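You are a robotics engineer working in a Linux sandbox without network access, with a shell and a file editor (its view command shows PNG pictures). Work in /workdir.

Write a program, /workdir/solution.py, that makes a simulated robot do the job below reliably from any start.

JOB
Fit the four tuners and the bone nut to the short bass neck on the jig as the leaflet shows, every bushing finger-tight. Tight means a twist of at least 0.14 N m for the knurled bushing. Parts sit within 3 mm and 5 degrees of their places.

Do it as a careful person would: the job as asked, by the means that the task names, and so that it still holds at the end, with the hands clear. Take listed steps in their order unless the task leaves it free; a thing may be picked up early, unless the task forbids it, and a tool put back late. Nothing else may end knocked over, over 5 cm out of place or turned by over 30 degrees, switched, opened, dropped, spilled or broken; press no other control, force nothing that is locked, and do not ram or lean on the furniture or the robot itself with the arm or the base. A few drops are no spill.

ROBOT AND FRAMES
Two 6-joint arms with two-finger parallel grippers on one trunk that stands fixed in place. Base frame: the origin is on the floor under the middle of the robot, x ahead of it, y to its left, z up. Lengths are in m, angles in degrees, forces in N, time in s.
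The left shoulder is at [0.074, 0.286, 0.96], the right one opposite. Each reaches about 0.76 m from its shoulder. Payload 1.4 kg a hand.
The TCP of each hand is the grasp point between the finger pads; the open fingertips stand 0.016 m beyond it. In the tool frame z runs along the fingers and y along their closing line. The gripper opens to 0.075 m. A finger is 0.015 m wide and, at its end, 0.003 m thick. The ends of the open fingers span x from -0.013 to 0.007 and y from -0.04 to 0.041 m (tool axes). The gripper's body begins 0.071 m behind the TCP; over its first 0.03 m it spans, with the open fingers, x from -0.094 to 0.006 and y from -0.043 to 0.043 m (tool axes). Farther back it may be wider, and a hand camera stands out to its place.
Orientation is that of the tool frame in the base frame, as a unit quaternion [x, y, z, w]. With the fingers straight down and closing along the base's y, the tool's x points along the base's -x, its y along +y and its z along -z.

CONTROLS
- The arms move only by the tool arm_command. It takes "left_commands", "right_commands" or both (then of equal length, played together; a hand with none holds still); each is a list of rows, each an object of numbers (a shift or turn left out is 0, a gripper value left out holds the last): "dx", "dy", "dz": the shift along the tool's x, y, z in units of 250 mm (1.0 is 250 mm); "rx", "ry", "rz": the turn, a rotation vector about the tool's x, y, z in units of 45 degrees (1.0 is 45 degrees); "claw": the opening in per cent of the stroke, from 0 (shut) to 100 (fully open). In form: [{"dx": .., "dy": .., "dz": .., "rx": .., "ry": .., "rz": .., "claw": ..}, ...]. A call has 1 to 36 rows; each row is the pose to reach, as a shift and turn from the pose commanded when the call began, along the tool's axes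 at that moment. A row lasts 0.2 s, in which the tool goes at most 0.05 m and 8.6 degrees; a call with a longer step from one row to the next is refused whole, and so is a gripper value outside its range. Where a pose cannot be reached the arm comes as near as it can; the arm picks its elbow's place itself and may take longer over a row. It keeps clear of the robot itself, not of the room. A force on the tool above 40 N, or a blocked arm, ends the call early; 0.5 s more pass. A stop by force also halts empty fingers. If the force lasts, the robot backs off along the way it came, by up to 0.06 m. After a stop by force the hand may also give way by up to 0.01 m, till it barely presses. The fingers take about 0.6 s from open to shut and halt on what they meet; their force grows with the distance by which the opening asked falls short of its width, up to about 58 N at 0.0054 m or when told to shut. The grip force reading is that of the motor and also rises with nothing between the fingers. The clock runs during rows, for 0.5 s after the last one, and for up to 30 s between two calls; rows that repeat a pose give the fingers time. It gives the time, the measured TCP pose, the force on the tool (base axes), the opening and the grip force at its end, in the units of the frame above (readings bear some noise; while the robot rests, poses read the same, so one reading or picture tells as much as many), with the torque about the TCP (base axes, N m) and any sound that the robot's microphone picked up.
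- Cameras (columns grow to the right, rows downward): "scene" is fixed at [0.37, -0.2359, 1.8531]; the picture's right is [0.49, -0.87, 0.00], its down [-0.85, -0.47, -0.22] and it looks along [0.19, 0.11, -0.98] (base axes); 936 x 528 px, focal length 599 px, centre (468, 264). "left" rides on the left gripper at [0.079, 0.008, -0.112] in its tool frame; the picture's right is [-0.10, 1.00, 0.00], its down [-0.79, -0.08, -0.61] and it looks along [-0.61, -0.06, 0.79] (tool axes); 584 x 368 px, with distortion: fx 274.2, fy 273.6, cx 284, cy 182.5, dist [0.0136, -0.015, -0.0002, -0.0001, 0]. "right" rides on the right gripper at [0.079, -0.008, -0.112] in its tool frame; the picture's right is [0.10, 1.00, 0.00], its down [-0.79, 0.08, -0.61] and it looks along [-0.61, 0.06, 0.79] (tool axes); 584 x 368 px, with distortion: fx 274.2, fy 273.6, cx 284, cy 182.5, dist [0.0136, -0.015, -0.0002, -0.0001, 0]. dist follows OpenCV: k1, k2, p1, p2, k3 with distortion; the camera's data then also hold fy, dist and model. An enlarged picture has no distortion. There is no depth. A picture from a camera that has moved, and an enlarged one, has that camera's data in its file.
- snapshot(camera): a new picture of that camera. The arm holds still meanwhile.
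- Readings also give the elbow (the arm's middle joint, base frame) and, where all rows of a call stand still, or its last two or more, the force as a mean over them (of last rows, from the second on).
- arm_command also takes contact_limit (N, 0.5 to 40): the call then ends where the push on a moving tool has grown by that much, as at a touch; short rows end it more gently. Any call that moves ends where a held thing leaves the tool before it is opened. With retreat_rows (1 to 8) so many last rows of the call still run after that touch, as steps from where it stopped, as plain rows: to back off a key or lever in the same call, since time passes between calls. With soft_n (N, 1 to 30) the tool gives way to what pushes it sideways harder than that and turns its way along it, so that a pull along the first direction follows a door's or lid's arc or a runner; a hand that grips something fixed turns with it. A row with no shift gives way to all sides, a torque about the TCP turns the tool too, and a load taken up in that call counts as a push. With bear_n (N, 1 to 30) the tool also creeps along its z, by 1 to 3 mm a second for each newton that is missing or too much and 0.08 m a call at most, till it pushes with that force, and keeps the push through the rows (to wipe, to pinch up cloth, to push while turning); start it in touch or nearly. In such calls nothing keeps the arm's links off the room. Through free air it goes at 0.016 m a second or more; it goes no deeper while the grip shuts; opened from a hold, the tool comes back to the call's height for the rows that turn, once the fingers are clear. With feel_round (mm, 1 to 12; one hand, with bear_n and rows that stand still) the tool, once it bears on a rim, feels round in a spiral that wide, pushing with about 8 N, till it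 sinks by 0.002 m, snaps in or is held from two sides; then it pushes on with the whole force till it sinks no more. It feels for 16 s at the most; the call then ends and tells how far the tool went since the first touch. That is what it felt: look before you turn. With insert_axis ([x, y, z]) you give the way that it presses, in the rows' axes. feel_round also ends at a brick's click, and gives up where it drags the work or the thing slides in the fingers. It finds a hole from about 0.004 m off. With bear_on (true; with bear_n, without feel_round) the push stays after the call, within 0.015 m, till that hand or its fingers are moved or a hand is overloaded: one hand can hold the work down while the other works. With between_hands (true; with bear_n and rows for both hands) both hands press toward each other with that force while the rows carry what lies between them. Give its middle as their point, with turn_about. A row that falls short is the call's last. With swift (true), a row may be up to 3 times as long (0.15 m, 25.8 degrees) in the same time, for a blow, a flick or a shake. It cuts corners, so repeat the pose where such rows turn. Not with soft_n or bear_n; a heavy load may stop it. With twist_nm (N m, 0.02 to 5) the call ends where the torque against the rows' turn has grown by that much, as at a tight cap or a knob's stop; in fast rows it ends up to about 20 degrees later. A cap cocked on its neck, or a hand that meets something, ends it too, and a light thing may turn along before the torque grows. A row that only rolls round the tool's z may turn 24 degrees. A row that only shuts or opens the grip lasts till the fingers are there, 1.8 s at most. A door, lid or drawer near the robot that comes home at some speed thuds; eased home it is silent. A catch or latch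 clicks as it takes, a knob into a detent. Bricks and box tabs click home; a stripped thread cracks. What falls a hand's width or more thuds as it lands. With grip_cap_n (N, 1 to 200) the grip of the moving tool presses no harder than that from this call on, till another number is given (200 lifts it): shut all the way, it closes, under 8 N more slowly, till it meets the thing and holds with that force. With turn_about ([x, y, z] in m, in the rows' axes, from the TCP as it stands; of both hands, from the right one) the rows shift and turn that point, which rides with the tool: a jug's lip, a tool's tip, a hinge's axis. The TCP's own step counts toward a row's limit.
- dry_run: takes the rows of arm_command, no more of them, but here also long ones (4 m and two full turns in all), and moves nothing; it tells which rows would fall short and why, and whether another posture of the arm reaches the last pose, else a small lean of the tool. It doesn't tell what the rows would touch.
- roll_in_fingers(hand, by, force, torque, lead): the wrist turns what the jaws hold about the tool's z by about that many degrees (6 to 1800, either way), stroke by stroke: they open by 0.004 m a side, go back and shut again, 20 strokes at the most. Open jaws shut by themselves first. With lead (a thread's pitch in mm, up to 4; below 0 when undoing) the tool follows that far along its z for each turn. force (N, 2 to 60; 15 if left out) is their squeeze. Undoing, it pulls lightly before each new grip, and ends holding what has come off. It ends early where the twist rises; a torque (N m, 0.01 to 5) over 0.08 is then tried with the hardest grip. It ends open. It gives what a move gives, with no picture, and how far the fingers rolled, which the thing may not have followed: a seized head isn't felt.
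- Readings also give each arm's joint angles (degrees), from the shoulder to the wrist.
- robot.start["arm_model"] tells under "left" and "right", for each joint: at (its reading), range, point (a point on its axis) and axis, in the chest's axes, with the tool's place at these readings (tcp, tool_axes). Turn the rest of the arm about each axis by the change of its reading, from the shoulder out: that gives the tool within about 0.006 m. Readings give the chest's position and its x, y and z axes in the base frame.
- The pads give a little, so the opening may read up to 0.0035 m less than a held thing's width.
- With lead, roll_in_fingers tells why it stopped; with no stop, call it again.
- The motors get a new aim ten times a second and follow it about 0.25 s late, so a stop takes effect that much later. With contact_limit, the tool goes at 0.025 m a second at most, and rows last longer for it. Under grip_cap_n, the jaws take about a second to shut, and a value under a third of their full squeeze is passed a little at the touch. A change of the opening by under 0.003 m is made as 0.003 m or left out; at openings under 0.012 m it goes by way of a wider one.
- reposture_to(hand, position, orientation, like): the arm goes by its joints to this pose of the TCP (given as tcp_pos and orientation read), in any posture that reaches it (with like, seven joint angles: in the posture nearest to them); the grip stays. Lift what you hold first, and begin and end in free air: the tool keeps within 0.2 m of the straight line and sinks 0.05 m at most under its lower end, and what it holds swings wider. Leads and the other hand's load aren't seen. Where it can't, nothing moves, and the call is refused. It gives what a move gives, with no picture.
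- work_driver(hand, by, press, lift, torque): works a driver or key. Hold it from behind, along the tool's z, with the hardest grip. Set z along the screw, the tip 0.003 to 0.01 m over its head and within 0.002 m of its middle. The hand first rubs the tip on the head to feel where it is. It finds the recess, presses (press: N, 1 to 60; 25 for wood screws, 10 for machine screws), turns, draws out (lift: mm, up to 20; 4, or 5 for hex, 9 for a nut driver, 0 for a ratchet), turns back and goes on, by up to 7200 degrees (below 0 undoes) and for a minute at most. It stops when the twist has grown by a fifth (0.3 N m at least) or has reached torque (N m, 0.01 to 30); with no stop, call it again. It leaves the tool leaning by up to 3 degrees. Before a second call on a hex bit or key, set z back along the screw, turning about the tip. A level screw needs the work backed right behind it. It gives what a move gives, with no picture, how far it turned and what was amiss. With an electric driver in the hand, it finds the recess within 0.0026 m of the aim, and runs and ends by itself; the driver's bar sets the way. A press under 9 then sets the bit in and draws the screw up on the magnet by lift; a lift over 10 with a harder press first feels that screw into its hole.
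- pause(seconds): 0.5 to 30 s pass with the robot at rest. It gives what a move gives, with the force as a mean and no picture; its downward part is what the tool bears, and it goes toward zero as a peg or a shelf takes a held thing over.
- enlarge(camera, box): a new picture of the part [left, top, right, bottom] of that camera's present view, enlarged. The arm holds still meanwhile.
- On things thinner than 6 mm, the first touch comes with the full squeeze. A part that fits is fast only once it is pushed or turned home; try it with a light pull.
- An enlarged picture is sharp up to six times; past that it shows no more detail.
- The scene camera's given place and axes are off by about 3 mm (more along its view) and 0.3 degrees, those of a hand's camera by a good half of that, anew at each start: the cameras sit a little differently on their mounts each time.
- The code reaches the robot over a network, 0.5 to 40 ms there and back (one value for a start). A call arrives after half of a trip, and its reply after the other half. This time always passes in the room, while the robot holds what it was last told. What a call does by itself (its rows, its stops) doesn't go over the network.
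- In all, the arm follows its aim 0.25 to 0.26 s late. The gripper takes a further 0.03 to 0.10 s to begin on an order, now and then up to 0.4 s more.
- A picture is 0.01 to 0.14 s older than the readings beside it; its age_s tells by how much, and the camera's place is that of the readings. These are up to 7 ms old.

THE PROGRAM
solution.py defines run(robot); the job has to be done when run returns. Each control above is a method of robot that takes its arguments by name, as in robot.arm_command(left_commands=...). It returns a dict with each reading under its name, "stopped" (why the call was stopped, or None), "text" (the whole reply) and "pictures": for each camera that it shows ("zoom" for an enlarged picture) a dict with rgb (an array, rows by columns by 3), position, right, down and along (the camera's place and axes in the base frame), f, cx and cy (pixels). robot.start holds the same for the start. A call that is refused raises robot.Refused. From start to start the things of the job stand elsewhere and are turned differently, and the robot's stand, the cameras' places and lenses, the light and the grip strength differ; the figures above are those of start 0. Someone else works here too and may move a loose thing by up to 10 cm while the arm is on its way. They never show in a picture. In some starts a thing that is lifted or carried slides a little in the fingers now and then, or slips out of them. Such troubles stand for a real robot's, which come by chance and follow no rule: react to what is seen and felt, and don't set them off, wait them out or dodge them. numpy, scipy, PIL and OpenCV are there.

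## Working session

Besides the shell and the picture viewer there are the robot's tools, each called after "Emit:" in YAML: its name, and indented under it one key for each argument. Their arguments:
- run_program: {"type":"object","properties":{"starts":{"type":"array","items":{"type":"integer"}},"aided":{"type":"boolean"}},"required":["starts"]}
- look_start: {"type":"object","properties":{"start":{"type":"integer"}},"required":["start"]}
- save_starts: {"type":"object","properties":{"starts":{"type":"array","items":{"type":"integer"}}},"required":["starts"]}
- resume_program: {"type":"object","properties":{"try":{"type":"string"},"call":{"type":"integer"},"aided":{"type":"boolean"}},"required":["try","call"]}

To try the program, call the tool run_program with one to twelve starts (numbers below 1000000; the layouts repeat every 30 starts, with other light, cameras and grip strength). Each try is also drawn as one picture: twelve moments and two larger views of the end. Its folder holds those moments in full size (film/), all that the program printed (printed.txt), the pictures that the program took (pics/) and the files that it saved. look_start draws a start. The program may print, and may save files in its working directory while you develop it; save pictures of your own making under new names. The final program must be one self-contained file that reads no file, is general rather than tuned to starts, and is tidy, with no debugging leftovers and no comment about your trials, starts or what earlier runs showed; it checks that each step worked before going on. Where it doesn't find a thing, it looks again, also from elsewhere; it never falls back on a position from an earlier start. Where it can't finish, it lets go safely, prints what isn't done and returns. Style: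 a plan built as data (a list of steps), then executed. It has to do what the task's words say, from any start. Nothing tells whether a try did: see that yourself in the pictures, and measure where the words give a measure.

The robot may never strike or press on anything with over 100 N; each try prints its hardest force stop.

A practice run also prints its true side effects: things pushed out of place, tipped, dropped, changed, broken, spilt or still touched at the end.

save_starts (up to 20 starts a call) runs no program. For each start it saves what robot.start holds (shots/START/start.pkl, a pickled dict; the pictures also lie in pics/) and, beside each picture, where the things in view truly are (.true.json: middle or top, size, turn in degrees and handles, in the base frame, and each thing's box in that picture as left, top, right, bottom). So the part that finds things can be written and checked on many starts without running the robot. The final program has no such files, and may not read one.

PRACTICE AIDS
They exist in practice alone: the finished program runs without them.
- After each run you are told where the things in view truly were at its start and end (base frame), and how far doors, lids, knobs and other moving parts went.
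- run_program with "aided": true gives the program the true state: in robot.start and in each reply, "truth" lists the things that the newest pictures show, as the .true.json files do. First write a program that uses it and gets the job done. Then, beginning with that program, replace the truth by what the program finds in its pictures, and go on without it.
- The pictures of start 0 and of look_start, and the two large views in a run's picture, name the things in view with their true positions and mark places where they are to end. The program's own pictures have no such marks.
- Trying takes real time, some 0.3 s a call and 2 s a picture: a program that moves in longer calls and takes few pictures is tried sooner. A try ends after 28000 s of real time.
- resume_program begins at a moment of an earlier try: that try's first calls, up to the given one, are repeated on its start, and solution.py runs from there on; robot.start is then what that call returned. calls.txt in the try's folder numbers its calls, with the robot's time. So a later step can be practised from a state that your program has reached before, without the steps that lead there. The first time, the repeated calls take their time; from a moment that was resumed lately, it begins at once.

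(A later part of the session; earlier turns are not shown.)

```bash
cd /workdir; cat src/30_arm.py src/40_cell.py
```

```text
# ---------------------------------------------------------------- the arms (joints in degrees)

UPPER_ARM, FOREARM, CRANK, WRIST, HAND, TCP_OFFSET = 0.264, 0.2522, 13.76, 0.0739, 0.1664, 0.044
LEAST_BEND, BEND = 10, np.array([0, -0.49, 1, -0.51, 0, 0])
LIMITS = np.array([[-148, -88, CRANK + LEAST_BEND, -88, 2, -118], [173, 118, 175, 88, 178, 118]])
FOLDED = np.array([-120.0, 8, 96, 61, 90, 0])
STIFFNESS = np.array([80.0, 80, 80, 10, 10, 10]) * DEG
BACKLASH = np.array([0.11, 0.06, 0.01, 0.02, 0.09, 0.05])
SCATTER = np.array([0.12, 0.22, 0.4, 0.25, 0.15, 0.14])
MOST_BIAS = np.array([0.15, 0.25, 0, 0.3, 0.15, 0.15])
LEAST_STEP = np.array([0.15, 0.45, 0.5, 0.2, 0.15, 0.15])
JOINT_SETS = [np.flatnonzero(chosen) for chosen in itertools.product((0, 1), repeat=6)][1:]
TRIMS = 14
STROKE = 0.075
PAD = np.array([2.0, 0.0, 10.3]) * MM
NO_LOAD = (0.0, (0, 0, 0))
DOWN, SIDEWAYS = np.eye(6)[[1, 4]]

# An arm that rests further than this behind its aim counts as blocked.  Under a heavy load, the
# joints that are to stay are therefore left to their friction.
MOST_LEAD, EASED = np.array([0.06, 9 * DEG]), np.array([0, 0.7, 0.7, 0.7, 0, 0])

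# What the filter learns: joint offsets, the shoulder's pose, two link lengths, the give of three
# joints under gravity, a rest that holds only near the present posture, and a shift of the tool.
ERROR_START = np.r_[np.zeros(6), 2 * MM, 0, -3 * MM, 0, -0.7 * DEG, 0, 0, 0, 0.06, 0, 0.24, np.zeros(9)]
ERROR_SPREAD = np.r_[0.6, 0.8, 0.6, 3.2, 1.6, 2.2, spread(6, 2, 0.35, 0.15), MM, MM,
                     0.04, 0.1, 0.2, spread(0.8, 0.8, 0.17, 0.17), 3.5 * MM, 1.5 * MM, 2 * MM]
LOCAL, TOOL_SHIFT = slice(17, 23), slice(23, 26)
UPRIGHT = np.array([0.0, 30, 90, 60, 90, 0])


def shoulder(side):
    return np.array([0.06, -0.3 * side, 0.96])


def chain(side, q, longer=(0.0, 0.0)):
    """The tool's pose, and each joint's axis with a point on it; side is 1 for the right arm."""
    swing = shift(*shoulder(side)) @ turn("z", side * q[0])
    pitches = np.array([q[1], q[1] + q[2] - CRANK, q[1] + q[2] + q[3]]) * DEG
    lengths = np.array([UPPER_ARM + longer[0], FOREARM + longer[1], WRIST])
    local = np.zeros((6, 3))
    local[2:5, 0], local[2:5, 2] = (lengths * np.sin(pitches)).cumsum(), (lengths * np.cos(pitches)).cumsum()
    local[1:, 0] += 0.02
    local[5] = local[4]
    wrist = swing @ shift(*local[4]) @ turn("y", pitches[2] / DEG) @ turn("x", side * (q[4] - 90))
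    axes = np.array([(0, 0, side), *[swing[:3, 1]] * 3, side * wrist[:3, 0], side * wrist[:3, 2]])
    return wrist @ turn("z", side * q[5]) @ shift(TCP_OFFSET, 0, HAND), axes, apply(swing, local)


def joints_for(side, pose):
    """The joint angles for a pose of the tool; the elbow comes out straight where it is too far."""
    wrist = apply(pose, (-TCP_OFFSET, 0, -HAND)) - shoulder(side)
    swing = np.arctan2(wrist[1], wrist[0]) / DEG
    local = turn("z", -swing) @ pose
    across, pitch = np.arcsin(np.clip(-local[1, 2], -1, 1)), np.arctan2(local[0, 2], local[2, 2]) % (2 * np.pi)
    roll = heading(turn("x", -across / DEG) @ turn("y", -pitch / DEG) @ local)
    out, up = np.hypot(*wrist[:2]) - 0.02 - WRIST * np.sin(pitch), wrist[2] - WRIST * np.cos(pitch)
    bend = np.arccos(np.clip((out ** 2 + up ** 2 - UPPER_ARM ** 2 - FOREARM ** 2)
                             / (2 * UPPER_ARM * FOREARM), -1, 1))
    lift = np.arctan2(out, up) - np.arctan2(FOREARM * np.sin(bend), UPPER_ARM + FOREARM * np.cos(bend))
    return np.array([side * swing, lift / DEG, bend / DEG + CRANK, (pitch - lift - bend) / DEG - CRANK,
                     side * across / DEG + 90, side * roll])


def jacobian(side, q, point=(0, 0, 0)):
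    """The shift of a point that rides with the tool, and the tool's turn, for one degree of each joint."""
    tool, axes, points = chain(side, q)
    return np.vstack([np.cross(axes, apply(tool, point) - points).T, axes.T]) * DEG


def damped(slope, miss, damping):
    """The damped least-squares step that makes up for a miss."""
    return slope.T @ np.linalg.solve(slope @ slope.T + damping ** 2 * np.eye(len(miss)), miss)


def gravity(side, q, load=NO_LOAD):
    """The torques on the joints from the arm's own weight, and from a load (kg, place in tool axes)."""
    tool, axes, points = chain(side, q)
    places = np.vstack([points[2:5], apply(tool, [(-0.041, 0, -0.11), load[1]])])
    lever = places[:, None] - points
    torques = 9.81 * (axes[:, 1] * lever[..., 0] - axes[:, 0] * lever[..., 1])
    carried = np.arange(6) <= np.array([[1], [2], [3], [5]])
    return np.array([1.1, 0.68, 0.22, 1.0]) @ (torques[:4] * carried), load[0] * torques[4]


def room(q):
    """How many degrees the joints keep from their limits."""
    return min((q - LIMITS[0]).min(), (LIMITS[1] - q).min())


class Arm:
    """One arm: where it truly is, and moves that allow for its friction.

    aim holds what the joints were last told; after a halt that is known only roughly, and the arm
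    is adrift.  q holds their readings plus the nudge, and is what postures are planned in.
    pose() gives the hand's place among the things, as learned from pictures.
    """

    def __init__(self, robot, name):
        self.robot, self.name, self.side = robot, name, 1 if name == "right" else -1
        self.errors, self.doubt = ERROR_START.copy(), np.diag(ERROR_SPREAD ** 2)
        self.q = self.reading = self.aim = self.mount = self.held = self.grip = self.taken_from = self.held_width = None
        self.play, self.bias, self.bias_doubt = np.zeros(6), np.zeros(6), np.full(6, 0.01)
        self.load, self.adrift, self.offset_slope = NO_LOAD, True, jacobian(self.side, UPRIGHT)[:3]
        self.read(robot.start)
        self.last_seen_at = self.q

    def read(self, reply):
        rounded = np.delete(reply[self.name + "_joint angles"], 2)
        miss = reply[self.name + "_tcp_pos"] - chain(self.side, rounded)[0][:3, 3]
        self.reading = rounded + damped(jacobian(self.side, rounded)[:3], miss, 0.0035)
        q = self.reading + self.nudge(self.reading)
        if self.q is not None:
            step = q - self.q
            self.play = np.clip(self.play - step * (np.abs(step) > 0.07), -BACKLASH, BACKLASH)
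        self.q, self.width = q, reply[self.name + "_grip_width"]
        self.force, self.moment = (np.array(reply[self.name + key]) for key in ("_ft_force", "_moment"))
        if self.held:
            self.held.pose = self.pose() @ self.grip

    # ---- where the hand is

    def nudge(self, reading, errors=None):
        """How far the joints stand from a reading, so that their offsets hardly shift an upright tool.

        It grows as the elbow straightens, and follows the reading by about a degree a row.
        """
        errors = self.errors if errors is None else errors
        twist = np.r_[errors[TOOL_SHIFT] - self.offset_slope @ errors[:6], 0, 0, 0]
        return damped(jacobian(self.side, reading), twist, 0.01 * DEG)

    def lost_bend(self, q):
        """The square of the least bend that the nudge leaves the elbow; below zero where it straightens it."""
        return 4 * self.nudge(q)[2] * (q[2] - CRANK)

    def reachable(self, q):
        """The posture within the joints' limits; where the elbow would be too straight, the hand falls short."""
        for _ in range(3):
            q = q + max(CRANK + np.sqrt(LEAST_BEND ** 2 + max(self.lost_bend(q), 0)) - q[2], 0) * BEND
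        return np.clip(q, *LIMITS)

    def reading_for(self, q):
        reading = q = self.reachable(q)
        for _ in range(3):
            elbow = (q[2] + CRANK + np.sqrt(max((q[2] - CRANK) ** 2 - self.lost_bend(reading), 0))) / 2
            reading = q - self.nudge(reading + (elbow - reading[2]) * BEND)
        return reading

    def pose(self, q=None, errors=None):
        if q is None:
            q = self.q if errors is None else self.reading + self.nudge(self.reading, errors)
        errors = self.errors if errors is None else errors
        bent = q + errors[:6] + self.play
        bent[1:4] += errors[14:17] * sum(gravity(self.side, q, self.load))[1:4]
        tool = motion(errors[6:12], shoulder(self.side)) @ chain(self.side, bent, errors[12:14])[0]
        return motion(errors[LOCAL], tool[:3, 3]) @ tool

    def solve(self, pose, rounds=3):
        """The posture in which the hand is at that pose."""
        q = joints_for(self.side, pose)
        for _ in range(rounds):
            q = joints_for(self.side, chain(self.side, q)[0] @ inverse(self.pose(q)) @ pose)
        return q

    def eye(self):
        """The camera's pose, how it depends on the errors, and its covariance."""
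        fade = np.ones(len(self.errors))
        fade[LOCAL] = np.exp(-np.sqrt(np.sum((self.q - self.last_seen_at) ** 2) + 9) / 50)
        self.last_seen_at = self.q
        self.errors = ERROR_START + fade * (self.errors - ERROR_START)
        self.doubt = self.doubt * np.outer(fade, fade) + np.diag((1 - fade ** 2) * ERROR_SPREAD ** 2)
        eye = self.pose() @ self.mount
        slope = np.stack([gap(self.pose(errors=self.errors + 0.01 * step) @ self.mount, eye) / (0.01 * step.sum())
                          for step in np.diag(ERROR_SPREAD)], 1)
        return eye, slope, slope @ self.doubt @ slope.T

    def learn(self, slope, miss, information):
        """Takes in how far the camera was found from where it was thought to be."""
        noise = slope @ self.doubt @ slope.T + np.diag(spread(0.25, 0.25, 0.05, 0.05) ** 2)
        gain = self.doubt @ slope.T @ information @ np.linalg.inv(noise @ information + np.eye(6))
        self.errors = self.errors + gain @ miss
        self.doubt = self.doubt - gain @ slope @ self.doubt
        self.q = self.reading + self.nudge(self.reading)
        if self.held:
            self.held.pose = self.pose() @ self.grip

    def hold(self, part, mass, middle=(0, 0, 0)):
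        """Notes that the fingers have shut on a part, which has brought it to their middle."""
        self.held, self.grip = part, inverse(self.pose()) @ part.pose
        self.taken_from, self.held_width = part.pose, self.width
        self.grip[1, 3] -= apply(self.grip, middle)[1]
        self.load = (mass, apply(self.grip, middle))
        part.pose = self.pose() @ self.grip

    def holding(self):
        return self.held is not None and abs(self.width - self.held_width) < min(0.5 * self.held_width, 0.005)

    @property
    def laden(self):
        return self.load[0] > 0.2

    # ---- moves

    def lead(self, q, way):
        """How far the joints' aim has to lead so that they come to rest at q, each going that way or not at all."""
        own, load = gravity(self.side, q, self.load)
        torque, way = np.abs(own + load), np.where(way == 0, EASED * self.laden, way)
        ahead = np.array([0.22, 0.25, 0.6, 0.42, 0.6, 0.5]) + np.array([0, 0.085, 0, 0.42, 0.4, 0]) * torque
        behind = np.array([0.22, 0.0, 0.82, 0.35, 0.6, 0.5]) + np.array([0, 0.148, 0, 0.62, 0.4, 0]) * torque
        return self.bias - load / STIFFNESS + (ahead - behind) / 2 + way * (ahead + behind) / 2

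    def aim_for(self, q, way):
        return self.reading_for(q) + self.lead(q, way)

    def rows_between(self, start, end, pace):
        """The tool's poses from one aim to another, close enough for a row each and for the nudge to keep up."""
        count = 1
        while True:
            aims = np.linspace(start, end, count + 1)
            poses = [chain(self.side, aim)[0] for aim in aims]
            gaps = np.array([gap(b, a) for a, b in zip(poses, poses[1:])]).reshape(-1, 2, 3)
            nudges = np.abs(np.diff([[*self.nudge(aim), 100 / (aim[2] - CRANK)] for aim in aims], axis=0))
            excess = max((np.linalg.norm(gaps, axis=2) / (0.049, 8.4 * DEG)).max() / pace,
                         (nudges[:, :6].max(1) + nudges[:, 6]).max() / 1.1)
            if excess < 1:
                return poses[1:]
            count = int(count * excess) + 1

    def send(self, aims, width=None, hold=2, pace=1.0, wait=0, **options):
        """Goes through the aims, in as many rows as the limits of a row ask for."""
        poses, last = [chain(self.side, self.aim)[0]] * (1 + wait), self.aim
        for aim in aims:
            aim = np.clip(aim, *LIMITS)
            poses, last = poses + self.rows_between(last, aim, pace), aim
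        poses += poses[-1:] * hold
        self.aim = last
        for first in range(0, len(poses) - 1, 36):
            rows = []
            for pose in poses[first + 1:first + 37]:
                twist = gap(inverse(poses[first]) @ pose, np.eye(4)) / np.repeat([0.25, 45 * DEG], 3)
                rows.append(dict(zip(("dx", "dy", "dz", "rx", "ry", "rz"), twist.tolist())))
                if width is not None:
                    rows[-1]["claw"] = float(np.clip(100 * width / STROKE, 0, 100))
            reply = self.robot.arm_command(**{self.name + "_commands": rows}, **options)
            self.read(reply)
            if reply["stopped"]:
                self.aim, self.adrift = self.reading, True
                raise Halt(f"the {self.name} arm was stopped: {reply['stopped']}")

    def reposture(self, q):
        """Goes to a posture by the robot's own means, after which its aim is known again."""
        tool = chain(self.side, q)[0]
        self.read(self.robot.reposture_to(
            hand=self.name, position=tool[:3, 3].tolist(), like=np.insert(q, 2, 0).tolist(),
            orientation=Rotation.from_matrix(tool[:3, :3]).as_quat().tolist()))
        self.aim, self.adrift = np.array(q, float), False

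    def find_aim(self):
        """Ends being adrift; the hand has to be in free air."""
        if self.adrift:
            self.reposture(np.clip(self.aim_for(self.q, 0), LIMITS[0] + 1, LIMITS[1] - 1))

    def aims_along(self, path):
        aims = []
        for start, end in zip([self.q] + list(path), path):
            way = np.sign(end - start) * (np.abs(end - start) > 0.12)
            if np.abs(end - start).max() > 12:
                aims.append(self.aim_for(start + (end - start) * 3 / np.abs(end - start).max(), way))
            if way.any():
                pieces = int(abs(end[2] - start[2]) / 25) + 1
                aims += [self.aim_for(q, way) for q in np.linspace(start, end, pieces + 1)[1:]]
        return aims

    def follow(self, path, **options):
        """Goes through the postures of a path."""
        aims = self.aims_along(path)
        self.send(aims + (aims[-1:] + [self.aim_for(path[-1], 0)]) * self.laden, **options)

    def line(self, target, pace=0.4, **options):
        """Goes straight to a pose."""
        start = self.pose()
        way = gap(target, start)
        count = int(max(np.linalg.norm(way[:3]) / 0.015, np.linalg.norm(way[3:]) / (6 * DEG))) + 1
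        self.follow([self.solve(motion(way * share, start[:3, 3]) @ start)
                     for share in np.arange(1, count + 1) / count], pace=pace, **options)

    def lifted(self, q, height, joints=(1, 3)):
        """The posture with the pads that much higher, by the shoulder and the wrist alone."""
< truncated lines 289-363 >
...* np.sum((rest - 0.5).clip(0) ** 2) + 0.3 * rest @ rest + 2000 * self.overreach(change)
                options.append((cost + 0.15 * np.sum((some * SCATTER[joints]) ** 2), change))
            self.step(min(options, key=lambda option: option[0])[1])
        return tries

    def fingers(self, width, hold=3, **options):
        self.send([self.aim], width, hold, **options)
# ---------------------------------------------------------------- the bench and what is on it

WORK_AREA = np.array([(0.28, -0.74), (0.80, 0.66)])
BENCH_EDGE = -0.3

# For each kind: how many there are, the height of its top, the hues in which it stands out,
# the headings to try, and how well the picture has to match at the least.
SEARCH = {
    "jig": (1, 22, [(-1, 0, 0)], range(-12, 13, 3), 0.25),
    "neck": (1, 24, [(0.8, 0.55, -0.3)], range(-42, 43, 3), 0.3),
    "rest": (1, 6, [(-0.6, -0.6, -0.4)], range(-45, 46, 3), 0.4),
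    "tuner": (4, 12, [(-0.55, 0, 1)], range(0, 360, 10), 0.15),
    "nut": (1, NUT_HIGH, [(0, 0.4, 0.9)], range(0, 180, 10), 0.42),
    "bushing": (4, BUSHING_HIGH, [(0.6, 0.3, -0.75), (0.35, 0, -1), (0.7, 0.7, 0)], [0], 0.3),
    "washer": (4, WASHER_THICK, [(-0.6, -0.4, -0.1)], [0], 0.2),
}


def hand_pose(place, yaw, lean):
    """A hand with a level closing line whose fingers lean from straight down toward a heading."""
    return shift(*place) @ turn("z", yaw) @ turn("y", 180 - lean)


class Cell:
    """The robot with its arms, the loose things, and those that have been fitted."""

    def __init__(self, robot):
        self.robot, self.arms = robot, [Arm(robot, "left"), Arm(robot, "right")]
        self.loose, self.fitted, self.missed = [], {}, []
        self.scene, self.scene_error = None, np.eye(4)

    @property
    def things(self):
        return self.loose + list(self.fitted.values())

    @property
    def jig(self):
        return self.fitted["jig", 0]

    def loose_parts(self, kind, goal):
        """The loose parts of a kind, the nearest to the goal first."""
        parts = [part for part in self.loose if part.kind == kind]
        if not parts:
            raise Setback(f"no loose {kind} is to be seen")
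        return sorted(parts, key=lambda part: np.linalg.norm(part.place - goal[:3, 3]))

    def relief(self, margin, without=None):
        surroundings = [Thing("surroundings", self.jig.pose)] if self.fitted else []
        return Relief([thing for thing in self.things if thing is not without] + surroundings, margin)

    def on_bench(self, place):
        return not self.fitted or apply(inverse(self.jig.pose), place)[0] > BENCH_EDGE

    def misgiving(self, hand):
        """The cost of a pose of the hand that is like one in which it has missed a part."""
        return sum(3 * np.exp(-np.sum((gap(hand, pose) / spread(25, 4, 20, 20)) ** 2)) for pose in self.missed)

    # ---- from above

    def enlarged(self, left, top, width, height):
        reply = self.robot.enlarge(camera="scene", box=[left, top, left + width, top + height])
        view = View(reply["pictures"]["zoom"])
        view.pose = self.scene_error @ view.pose
        return view

    def panorama(self):
        """The whole view of the scene camera, three times as sharp."""
        self.scene = self.scene or View(self.robot.snapshot(camera="scene")["pictures"]["scene"])
        width, height = (self.scene.size // 3).tolist()
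        tiles = [[self.enlarged(j * width, i * height, width, height) for j in range(3)] for i in range(3)]
        view = tiles[0][0]
        view.rgb, view.size = np.vstack([np.hstack([tile.rgb for tile in row]) for row in tiles]), 3 * view.size
        return view

    def close_up(self, place):
        size = self.scene.size // 6
        corner = np.clip(self.scene.project(place) - size / 2, 0, self.scene.size - size).astype(int)
        return self.enlarged(*corner.tolist(), *size.tolist())

    def sightings(self, view, model, raised):
        """For each ground, the poses in which a picture may show a thing: on the bench, or on other things."""
        _, top, hues, yaws, _ = SEARCH[model.kind.split()[0]]
        relief = self.relief(0 if raised else 0.005)
        grounds = [(BENCH, WORK_AREA, WOOD, hue) for hue in hues if not raised]
        for thing in self.things * raised:
            for solid in thing.solids:
                if np.ptp(solid.corners[:, :2], axis=0).min() > 0.04 and len(solid.ends):
                    corners = apply(thing.pose, solid.corners)
                    region = corners[:, :2].min(0) - 0.006, corners[:, :2].max(0) + 0.006
                    grounds.append((corners[:, 2].max(), region, solid.colour))
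        for level, *ground in grounds:
            poses = likely_poses(view, model.moved(shift(z=level - BENCH)), top, yaws, *ground)
            poses = [(relief.lay(Thing(model.kind, pose)) if raised else pose, score) for pose, score in poses[:60]
                     if relief.headroom(pose[None, :3, 3]) > -MM and self.on_bench(pose[:3, 3])]
            yield [(pose, score) for pose, score in poses if slant(pose) < 50]

    def examine(self, view, thing):
        """The best fit near a sighting, with its pose; seen at a slant, that may be off by the side that shows."""
        _, top, _, yaws, _ = SEARCH[thing.kind.split()[0]]
        ray, swing = thing.place - view.pose[:3, 3], 0.6 * DEG * (yaws[-1] - yaws[0]) / len(yaws)
        spans = (0.003 + top * MM * min(np.hypot(*ray[:2]) / -ray[2], 2), 0.003, 0, 0, 0, swing)
        moves = grid(thing.place, turn("z", np.arctan2(ray[1], ray[0]) / DEG)[:3, :3], spans, (MM,) * 5 + (swing / 3,))
        fit = best_fit([view], [thing], self.things + [GROUND], thing.place, spread(5, 0, 0, 5 * bool(swing)),
                       moves, 1.5, 2)
        return fit, fit.move @ thing.pose

    def find(self, view, kind, count, raised=False):
        """The loose things of a kind that a picture shows, apart from those that are known.

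        A tuner's case looks alike from four sides, so each of them is tried for its key.
        """
        shape, turns = ("tuner from above", (0, 90, 180, 270)) if kind == "tuner" else (kind, (0,))
        found = []
        for poses in self.sightings(view, Thing(shape, standing(0, 0)), raised):
            for pose, score in poses[:2 * count + 2]:
                fit, pose = max((self.examine(view, Thing(shape, pose @ turn("z", yaw))) for yaw in turns),
                                key=lambda entry: (entry[0].quality - 0.45) * entry[0].count)
                if fit.count > 15 and fit.quality > 0.5 + 0.12 * raised and score * fit.quality > SEARCH[kind][-1]:
                    found.append((score * fit.quality, Thing(kind, pose)))
        chosen = []
        for _, thing in sorted(found, key=lambda entry: -entry[0]):
            if len(chosen) < count and all(np.linalg.norm(thing.place - t.place) > 0.018 for t in chosen):
                chosen.append(thing)
        return chosen

    def seated_washers(self, view):
        """The washers that lie in their seats on the rest's ridge, apart from those that are known."""
        for rest, i in itertools.product([thing for thing in self.loose if thing.kind == "rest"], range(4)):
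            seat = Thing("washer", rest.pose @ shift(0, -SEAT_PITCH * MM * i, RIDGE * MM))
            if all(np.linalg.norm(seat.place - thing.place) > 0.01 for thing in self.loose if thing is not rest):
                fit = Fit([view], [seat], self.things + [GROUND], seat.place, spread(1.5, 0, 0, 0), (2, 1.5))
                if fit.quality > 0.3 and fit.count > 15 and self.lacking("washer"):
                    yield seat.moved(fit.move)

    def lacking(self, kind):
        return max(SEARCH[kind][0] - sum(thing.kind == kind for thing in self.things), 0)

    def find_jig(self, view):
        """Finds the jig; how large and how tilted it appears tells where the scene camera truly is."""
        for jig in self.find(view, "jig", 1):
            seen = Fit([view], [jig], [GROUND], jig.place, spread(10, 10, 0.3, 1), (3, 2, 1.5, 1.5)).move @ jig.pose
            place = seen[:3, 3] + view.pose[:3, 2] * (BENCH - seen[2, 3]) / view.pose[2, 2]
            self.fitted["jig", 0] = Thing("jig", standing(*place[:2], heading(seen)))
            self.scene_error = self.jig.pose @ inverse(seen)
            view.pose = self.scene_error @ view.pose
            return
        raise Setback("the jig is not to be seen")

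    def take_note(self, view):
        """Adds the things that a picture shows and that are not yet known."""
        if not self.fitted:
            self.find_jig(view)
        for kind in SEARCH:
            if kind == "washer":
                self.loose.extend(self.seated_washers(view))
            for raised in (False, True)[:SEARCH[kind][0]]:
                self.loose += self.find(view, kind, self.lacking(kind), raised) if self.lacking(kind) else []

    def survey(self):
        """Finds the things that are not yet known: from above with the arms out of the way, then by the hands."""
        for arm in self.arms:
            self.park(arm)
            arm.doubt = arm.doubt + np.diag(0.2 * ERROR_SPREAD) ** 2
        self.take_note(self.panorama())
        for side, y in ((0, -0.2), (0, 0.0), (0, 0.17), (1, -0.4), (1, -0.6), (1, -0.78)):
            if any(map(self.lacking, SEARCH)):
                with contextlib.suppress(Setback):
                    self.take_turn(self.arms[side])
                    for view in self.look_round(self.arms[side], y, ((0.3, 0.16, 0, 0), (0.45, 0.15, 0, 10))):
                        self.take_note(view)

    # ---- from the hands

    def hand_view(self, arm):
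        view = View(self.robot.snapshot(camera=arm.name)["pictures"][arm.name])
        if arm.mount is None:
            tool = chain(arm.side, arm.reading)[0]
            fingers = hand_parts(tool, arm.width)
            moves = grid(tool[:3, 3], view.pose[:3, :3], (0.004, 0.004, 0, 0, 0, 0), (MM,) * 6)
            fit = best_fit([view], fingers, [], view.pose[:3, 3], spread(1.2, 1.2, 0.15, 0.15), moves)
            arm.mount = inverse(tool) @ inverse(fit.move) @ view.pose
        return view

    def look(self, arm, anchors=None):
        """Learns where a hand is from what its camera shows of the anchors (of all things, if none are named)."""
        view = self.hand_view(arm)
        view.pose, slope, doubt = arm.eye()
        eye, axes = view.pose[:3, 3], view.pose[:3, :3]
        hand = hand_parts(arm.pose(), arm.width) + [arm.held] * bool(arm.held) + [GROUND]
        sight = np.sqrt(np.trace(doubt[3:, 3:]) / 3 + np.trace(doubt[:3, :3]) / 3 / 0.15 ** 2)
        doubt = doubt + np.diag(spread(2, 2, 0.5, 0.5) ** 2)
        for span in (min(4 * sight, 7.2 * DEG), 9.6 * DEG):
            moves = grid(eye, axes, (0, 0, 0, span, span, 0.6 * span), np.array([0, 0, 0, 0.6, 0.6, 1.5]) * DEG)
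            fit = best_fit([view], self.things, hand, eye, doubt, moves, 2.5)
            miss = gap(fit.move @ shift(*eye), shift(*eye))
            if fit.quality > 0.38 and miss @ np.linalg.solve(doubt, miss) < 45:
                break
            if fit.count < 150:
                return view
        else:
            raise Setback(f"the {arm.name} camera does not show what it should")
        anchors = anchors or self.things
        others = [thing.moved(fit.move) for thing in self.things if thing not in anchors]
        fit = Fit([view], anchors, others + hand, eye, spread(10, 10, 3, 3), (3, 1.5), fit.move)
        arm.learn(slope, gap(inverse(fit.move) @ view.pose, view.pose), fit.information)
        view.pose = arm.pose() @ arm.mount
        return view

    def refit(self, arm, views, things, sigma, least=0.3):
        """Corrects the pose of some things that move as one, and tells what share of their edges is seen."""
        others = [t for t in self.things if t not in things] + hand_parts(arm.pose(), arm.width) + [GROUND]
        pivot = apply(arm.pose(), PAD) if arm.held in things else things[0].skin().mean(0)
        fit = best_fit(views, things, others, pivot, sigma, scatter(pivot, sigma))
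        if fit.quality > least:
            for thing in things:
                thing.pose = fit.move @ thing.pose
            if arm.held in things:
                arm.grip = inverse(arm.pose()) @ arm.held.pose
        return fit.quality

    # ---- getting about

    @staticmethod
    def waypoints(arm, start, end):
        """Postures that keep a wide swing from bulging out: folded up, or on the straight line."""
        if min(start[0], end[0]) < FOLDED[0] + 10 < max(start[0], end[0]):
            return [np.r_[max(start[0], end[0]), FOLDED[1:]]]
        if abs(start[0] - end[0]) < 20:
            return []
        middle = arm.pose((start + end) / 2)
        middle[:3, 3] = (arm.pose(start) + arm.pose(end))[:3, 3] / 2
        return [arm.reachable(arm.solve(middle))]

    def travel(self, arm, goal, **options):
        """Takes an arm to a posture, no higher over the things than it must go."""
        relief, points = self.relief(0.012), hand_skin(STROKE)
        if arm.held:
            points = np.vstack([points, apply(inverse(arm.pose()), arm.held.skin())])
        heights = [arm.pose(q)[2, 3] for q in (arm.q, goal)]
        for level in min(heights) + np.arange(0, 0.2, 0.015):
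            ends = [arm.reachable(arm.lifted(q, max(level - z, 0))) for q, z in zip((arm.q, goal), heights)]
            path = [ends[0], *self.waypoints(arm, *ends), ends[1]]
            postures = np.concatenate([np.linspace(a, b, 20) for a, b in zip(path, path[1:])])
            if all(relief.headroom(apply(arm.pose(q), points)) > 0.012 for q in postures):
                return arm.follow(path + [goal], **options)
        raise Setback(f"the {arm.name} arm has no clear way")

    def park(self, arm):
        """Swings an arm back, where it hides nothing from the scene camera."""
        if arm.aim is None:
            arm.reposture(np.r_[-45, FOLDED[1:]])
        if np.abs(arm.q - FOLDED).max() > 5:
            self.travel(arm, FOLDED)

    def look_round(self, arm, y, stops):
        """Yields the hand's views toward y on the jig; a stop tells how far out, how high, how turned and leaning."""
        toward = apply(self.jig.pose, (-0.1, y, 0)) - shoulder(arm.side)
        bearing = np.arctan2(toward[1], toward[0]) / DEG
        for radius, height, yaw, lean in stops:
            place = apply(standing(*shoulder(arm.side)[:2], bearing), (radius, 0, height))
            self.travel(arm, arm.reachable(arm.solve(hand_pose(place, bearing + yaw, lean))), width=STROKE, hold=4)
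            yield self.look(arm)

    def take_turn(self, arm):
        """Parks the other arm; an arm that has not worked yet first looks round to learn its errors."""
        self.park(self.arms[arm is self.arms[0]])
        stops = ((0.38, 0.15, 0, 5), (0.46, 0.14, 30, 30), (0.5, 0.13, -25, 40)) * (arm.mount is None)
        return not list(self.look_round(arm, -0.25 - 0.15 * arm.side, stops))
```

```bash
cd /workdir; sed -n 280,369p src/30_arm.py; cat src/50_grips.py
```

```text
        """Goes straight to a pose."""
        start = self.pose()
        way = gap(target, start)
        count = int(max(np.linalg.norm(way[:3]) / 0.015, np.linalg.norm(way[3:]) / (6 * DEG))) + 1
        self.follow([self.solve(motion(way * share, start[:3, 3]) @ start)
                     for share in np.arange(1, count + 1) / count], pace=pace, **options)

    def lifted(self, q, height, joints=(1, 3)):
        """The posture with the pads that much higher, by the shoulder and the wrist alone."""
        q, goal = np.array(q, float), apply(chain(self.side, q)[0], PAD) + (0, 0, height)
        rows = slice(2 if len(joints) == 1 else 0, 3)
        for _ in range(3):
            miss = goal - apply(chain(self.side, q)[0], PAD)
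            q[list(joints)] += np.linalg.lstsq(jacobian(self.side, q, PAD)[rows, joints], miss[rows], rcond=None)[0]
        return q

    def rise(self, height, **options):
        """Goes straight up or down, while the joints that land least exactly stay stuck."""
        count = int(abs(height) / 0.012) + 1
        self.follow([self.lifted(self.q, height * (i + 1) / count) for i in range(count)], **options)

    def press(self, depth, push=0.0):
        """Lowers the hand by the shoulder alone, which then pushes as if to go further by push."""
        self.send([self.aim_for(self.q, 0)] + [self.aim_for(self.lifted(self.q, -share * (depth + push), (1,)), DOWN)
                                               for share in np.linspace(0, 1, 5)])

    def bear(self, push):
        """After a move down, has the shoulder push as if to go further by that much."""
        self.send([self.aim + self.lifted(self.q, -push, (1,)) - self.q])

    def sway(self, angle):
        """While the shoulder pushes, has the wrist draw the hand slowly to either side."""
        self.send([self.aim + side * angle * SIDEWAYS for side in (1, -1, 0)], pace=0.05)

    def step(self, change):
        """Turns some joints a little and leaves the others stuck."""
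        way, start = np.sign(change), self.q
        goal = start + (self.play + change + way * BACKLASH) * np.abs(way)
        lead = self.lead(goal, way)
        further = way * (way * (self.aim - self.reading - (goal - start + lead)) + 0.18).clip(0)
        expected = self.reading_for(goal) + further
        self.send([expected + lead])
        moved = way * (self.q - start) > 0.1
        gain = moved * self.bias_doubt / (self.bias_doubt + SCATTER ** 2)
        self.bias = (self.bias + gain * (expected - self.reading).clip(-1, 1)).clip(-MOST_BIAS, MOST_BIAS)
        self.bias_doubt = (1 - gain) * self.bias_doubt + 0.02 * SCATTER ** 2

    def miss(self, target, point, hover=None):
        """How far a point of the hand is from its target, and how the joints change that.

        With hover, the hand should stand that much higher, on the arc along which press() goes.
        """
        miss, slope = gap(target @ shift(*point), self.pose() @ shift(*point)), jacobian(self.side, self.q, point)
        if hover is None:
            return miss, slope
        shear = np.eye(6)
        shear[:, 2] = -slope[:, 1] / slope[2, 1]
        shear[2, 2] = 1
        return shear @ miss + hover * np.eye(6)[2], shear @ slope

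    def overreach(self, change):
        """How much a step would leave the laden arm too far behind its aim."""
        if not self.laden:
            return 0.0
        lag = jacobian(self.side, self.q) @ self.lead(self.q, np.sign(change))
        return max((np.linalg.norm(lag.reshape(2, 3), axis=1) / MOST_LEAD).max() - 1, 0) ** 2

    def settle(self, target, tolerance, point=PAD, hover=None, tries=TRIMS):
        """Trims the hand's pose, by the joints that land most exactly and ever less strictly.

        It tells how many steps that took.
        """
        for steps in range(tries):
            miss, slope = self.miss(target, point, hover)
            miss, slope = miss / tolerance, slope / tolerance[:, None]
            if np.abs(miss).max() < max(1, 0.7 + 0.1 * steps):
                return steps
            options = []
            for joints in JOINT_SETS:
                some, change = slope[:, joints], np.zeros(6)
                change[joints] = damped(some, miss, 0.14)
                change[joints] = np.copysign(np.abs(change).clip(LEAST_STEP, 6), change)[joints]
                rest = np.abs(miss - slope @ change)
                cost = 4 * np.sum((rest - 0.5).clip(0) ** 2) + 0.3 * rest @ rest + 2000 * self.overreach(change)
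                options.append((cost + 0.15 * np.sum((some * SCATTER[joints]) ** 2), change))
            self.step(min(options, key=lambda option: option[0])[1])
        return tries

    def fingers(self, width, hold=3, **options):
        self.send([self.aim], width, hold, **options)
# ---------------------------------------------------------------- choosing how to take a part

YAW_STEP = 6
YAWS, LEANS = np.arange(0, 360, YAW_STEP), np.arange(0, 66, 4)


def pinch(yaw, lean, corner, back=0.0):
    """The hand's pose in a part's frame, with the pads on its upright axis, or back from it."""
    height = corner + 4 * (np.sin(lean * DEG) + np.cos(lean * DEG))
    return turn("z", yaw) @ hand_pose((-back * MM, 0, height * MM), 0, lean) @ shift(*-PAD)


@dataclasses.dataclass
class Hold:
    """A way to hold a part; lengths are in mm."""
    width: float            # between the pads
    opening: float          # of the fingers on their way to it
    release: float          # of the fingers as they leave it in its place; 0 if it cannot be fitted so
    force: float            # of the grip
    corners: tuple = ()     # heights of the fingers' lowest corner above its base
    tilt: float = 0.0       # how far it may lean when it is fitted
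    yaws: tuple = tuple(YAWS)
    backs: tuple = (0.0,)   # how far the pads may stay back from its axis

    @property
    def squares(self):
        """Whether the pads meet flat faces, and so turn the part square to them."""
        return len(self.yaws) < len(YAWS)

    @property
    def flush(self):
        """Whether the fingers have to come down on what the part lies on."""
        return 0 < self.corners[0] < 1

    @property
    def grips(self):
        return np.array(list(itertools.product(LEANS, self.corners, self.backs)))


HOLDS = {
    "tuner": [Hold(11.8, 34, 30, 40, (20, 25))],
    "washer": [Hold(24.0, 50, 36, 20, (-3.5,), 16), Hold(24.0, 44, 36, 20, (0.6,), 16)],
    "bushing": [Hold(20.3, 40, 34, 20, (2.0,), 12)],
    "nut": [Hold(4.8, 24, 18, 30, (5.7, 7.0), 12, (0, 180)), Hold(38.0, 52, 0, 20, (1.2,), 0, (90, 270), (0, 4, 5))],
}
MASS = {"tuner": 0.06, "neck": 0.42}
PERIOD = {"tuner": 360, "nut": 180}


def strain(arm, hand):
    """The cost of a pose of the hand that takes the joints near their limits."""
    if room(joints_for(arm.side, hand)) < -14:
        return np.inf
    q = arm.solve(hand, 1)
    if room(q) > 1:
        q[2] = CRANK + np.sqrt(max((q[2] - CRANK) ** 2 - max(arm.lost_bend(q), 0), 0))
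    margins = np.minimum(q - LIMITS[0], LIMITS[1] - q)
    return np.sum((1 - margins / np.array([15, 15, 20, 15, 20, 15])).clip(0) ** 2 * 4) if room(q) > 1 else np.inf


@dataclasses.dataclass
class Leg:
    """One carry: the grip in the part's frame, where the part goes, and how much it then leans."""
    cost: float
    arm: Arm = None
    hold: Hold = None
    grip: np.ndarray = None
    goal: np.ndarray = None
    tilt: float = 0.0
    last: bool = True


class Planner:
    """Finds a grip with which an arm can take a part and fit it, or else a place to set it down first."""

    def __init__(self, cell, part):
        self.cell, self.part = cell, part
        self.reliefs = [cell.relief(margin, part) for margin in (0.002, 0.006, 0.012)]
        self.alike = range(0, len(YAWS), PERIOD.get(part.kind, YAW_STEP) // YAW_STEP)

    def costs(self, arm, pose, hold, opening):
        """The cost of each heading and grip of the hand for the part at that pose."""
        costs = np.full((len(YAWS), len(hold.grips)), np.inf)
        if np.linalg.norm((pose[:3, 3] - shoulder(arm.side))[:2]) > 0.77:
            return costs
        opened, closed = hand_skin(opening * MM), hand_skin(hold.width * MM)
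        for yaw, (j, (lean, corner, back)) in itertools.product(hold.yaws, enumerate(hold.grips)):
            hand = pose @ pinch(yaw, lean, corner, back)
            cost = strain(arm, hand)
            if cost < np.inf:
                points = apply(hand, opened)
                tight = [relief.headroom(points) < 0.5 * MM for relief in self.reliefs]
                blocked = tight[0] or self.reliefs[0].headroom(apply(hand, closed)) < 0.5 * MM
                cost += np.inf if blocked else 1.5 * tight[1] + 0.4 * tight[2] + self.cell.misgiving(hand)
                costs[yaw // YAW_STEP, j] = cost + 0.01 * lean + 0.1 * (corner - hold.corners[0] + back)
        return costs

    @staticmethod
    def pair(start, end, hold, tilt):
        """For each turn of the part between two tables: the least cost, and the entries that give it."""
        lean, corner, back = np.abs(hold.grips[:, None] - hold.grips).T
        change = np.where((lean <= tilt) & (corner + back == 0), 1.5 * lean / max(tilt, 1), np.inf)
        best = []
        for turned in range(len(YAWS)):
            total = start[:, :, None] + change + np.roll(end, -turned, 0)[:, None]
            best.append((total.min(), *np.unravel_index(total.argmin(), total.shape)))
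        return best

    def spots(self, *arms):
        """Free places on the bench, the likeliest for a handover between those arms first."""
        jig = self.cell.jig.place
        x, y = np.meshgrid(np.arange(-0.265, -0.07, 0.01) + jig[0], np.arange(-0.4, jig[1] + 0.13, 0.01))
        places = np.stack([x.ravel(), y.ravel(), np.full(x.size, BENCH)], 1)
        relief = self.reliefs[0]
        free = MM * cv2.distanceTransform(np.uint8(relief.heights == 0), cv2.DIST_L2, 3)[tuple(relief.cells(places).T)]
        rank = 0.1 * np.linalg.norm(places - self.part.place, axis=1) - free.clip(0, 0.045) + 9 * (free < 0.022)
        for arm in arms:
            rank += (np.linalg.norm((places - shoulder(arm.side))[:, :2], axis=1) - 0.48).clip(0)
        for _ in range(8):
            place = places[rank.argmin()]
            rank[np.linalg.norm(places - place, axis=1) < 0.05] = 99
            yield standing(*place[:2])

    def direct(self, goal, hold, takes):
        """The best carry straight to the goal."""
        best = Leg(np.inf)
        for arm, take in zip(self.cell.arms, takes):
            pairs = self.pair(take, self.costs(arm, goal, hold, hold.release), hold, hold.tilt)
            for turned in self.alike:
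                cost, i, j, k = pairs[turned]
                if cost < best.cost:
                    best = Leg(cost, arm, hold, pinch(YAWS[i], *hold.grips[j]), goal @ turn("z", YAWS[turned]),
                               hold.grips[k, 0] - hold.grips[j, 0])
        return best

    def staged(self, goal, hold, takes, best):
        """A carry to a place on the bench from which the part can be fitted, if that beats the best so far."""
        arms, then = self.cell.arms, [other for other in HOLDS[self.part.kind] if other.release][-1]
        fits = [self.costs(arm, goal, then, then.release) for arm in arms]
        first, second = (int(np.argmin([table.min() for table in tables])) for tables in (takes, fits))
        least = takes[first].min() + fits[second].min() + 3.0
        for spot in self.spots(arms[first], arms[second]):
            if best.cost <= least + 1.2:
                break
            down = self.costs(arms[first], spot, hold, hold.opening)
            up = self.costs(arms[second], spot, then, then.opening)
            back = np.array(self.pair(fits[second], up, then, then.tilt))[:, 0]
            for turned, (cost, i, j, _) in enumerate(self.pair(takes[first], down, hold, 0)):
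                cost += np.roll(back, -turned)[self.alike].min() + 3.0
                pose = spot @ turn("z", YAWS[turned])
                if cost < best.cost and self.reliefs[1].headroom(Thing(self.part.kind, pose).skin()) > -MM:
                    best = Leg(cost, arms[first], hold, pinch(YAWS[i], *hold.grips[j]), pose, 0, False)
        return best

    def leg(self, goal):
        """The next carry that brings the part toward its goal; its cost is infinite if there is none."""
        for hold in HOLDS[self.part.kind]:
            takes = [self.costs(arm, self.part.pose, hold, hold.opening) for arm in self.cell.arms]
            best = self.direct(goal, hold, takes) if hold.release else Leg(np.inf)
            if best.cost > 4.2:
                best = self.staged(goal, hold, takes, best)
            if best.cost < np.inf:
                break
        return best
```

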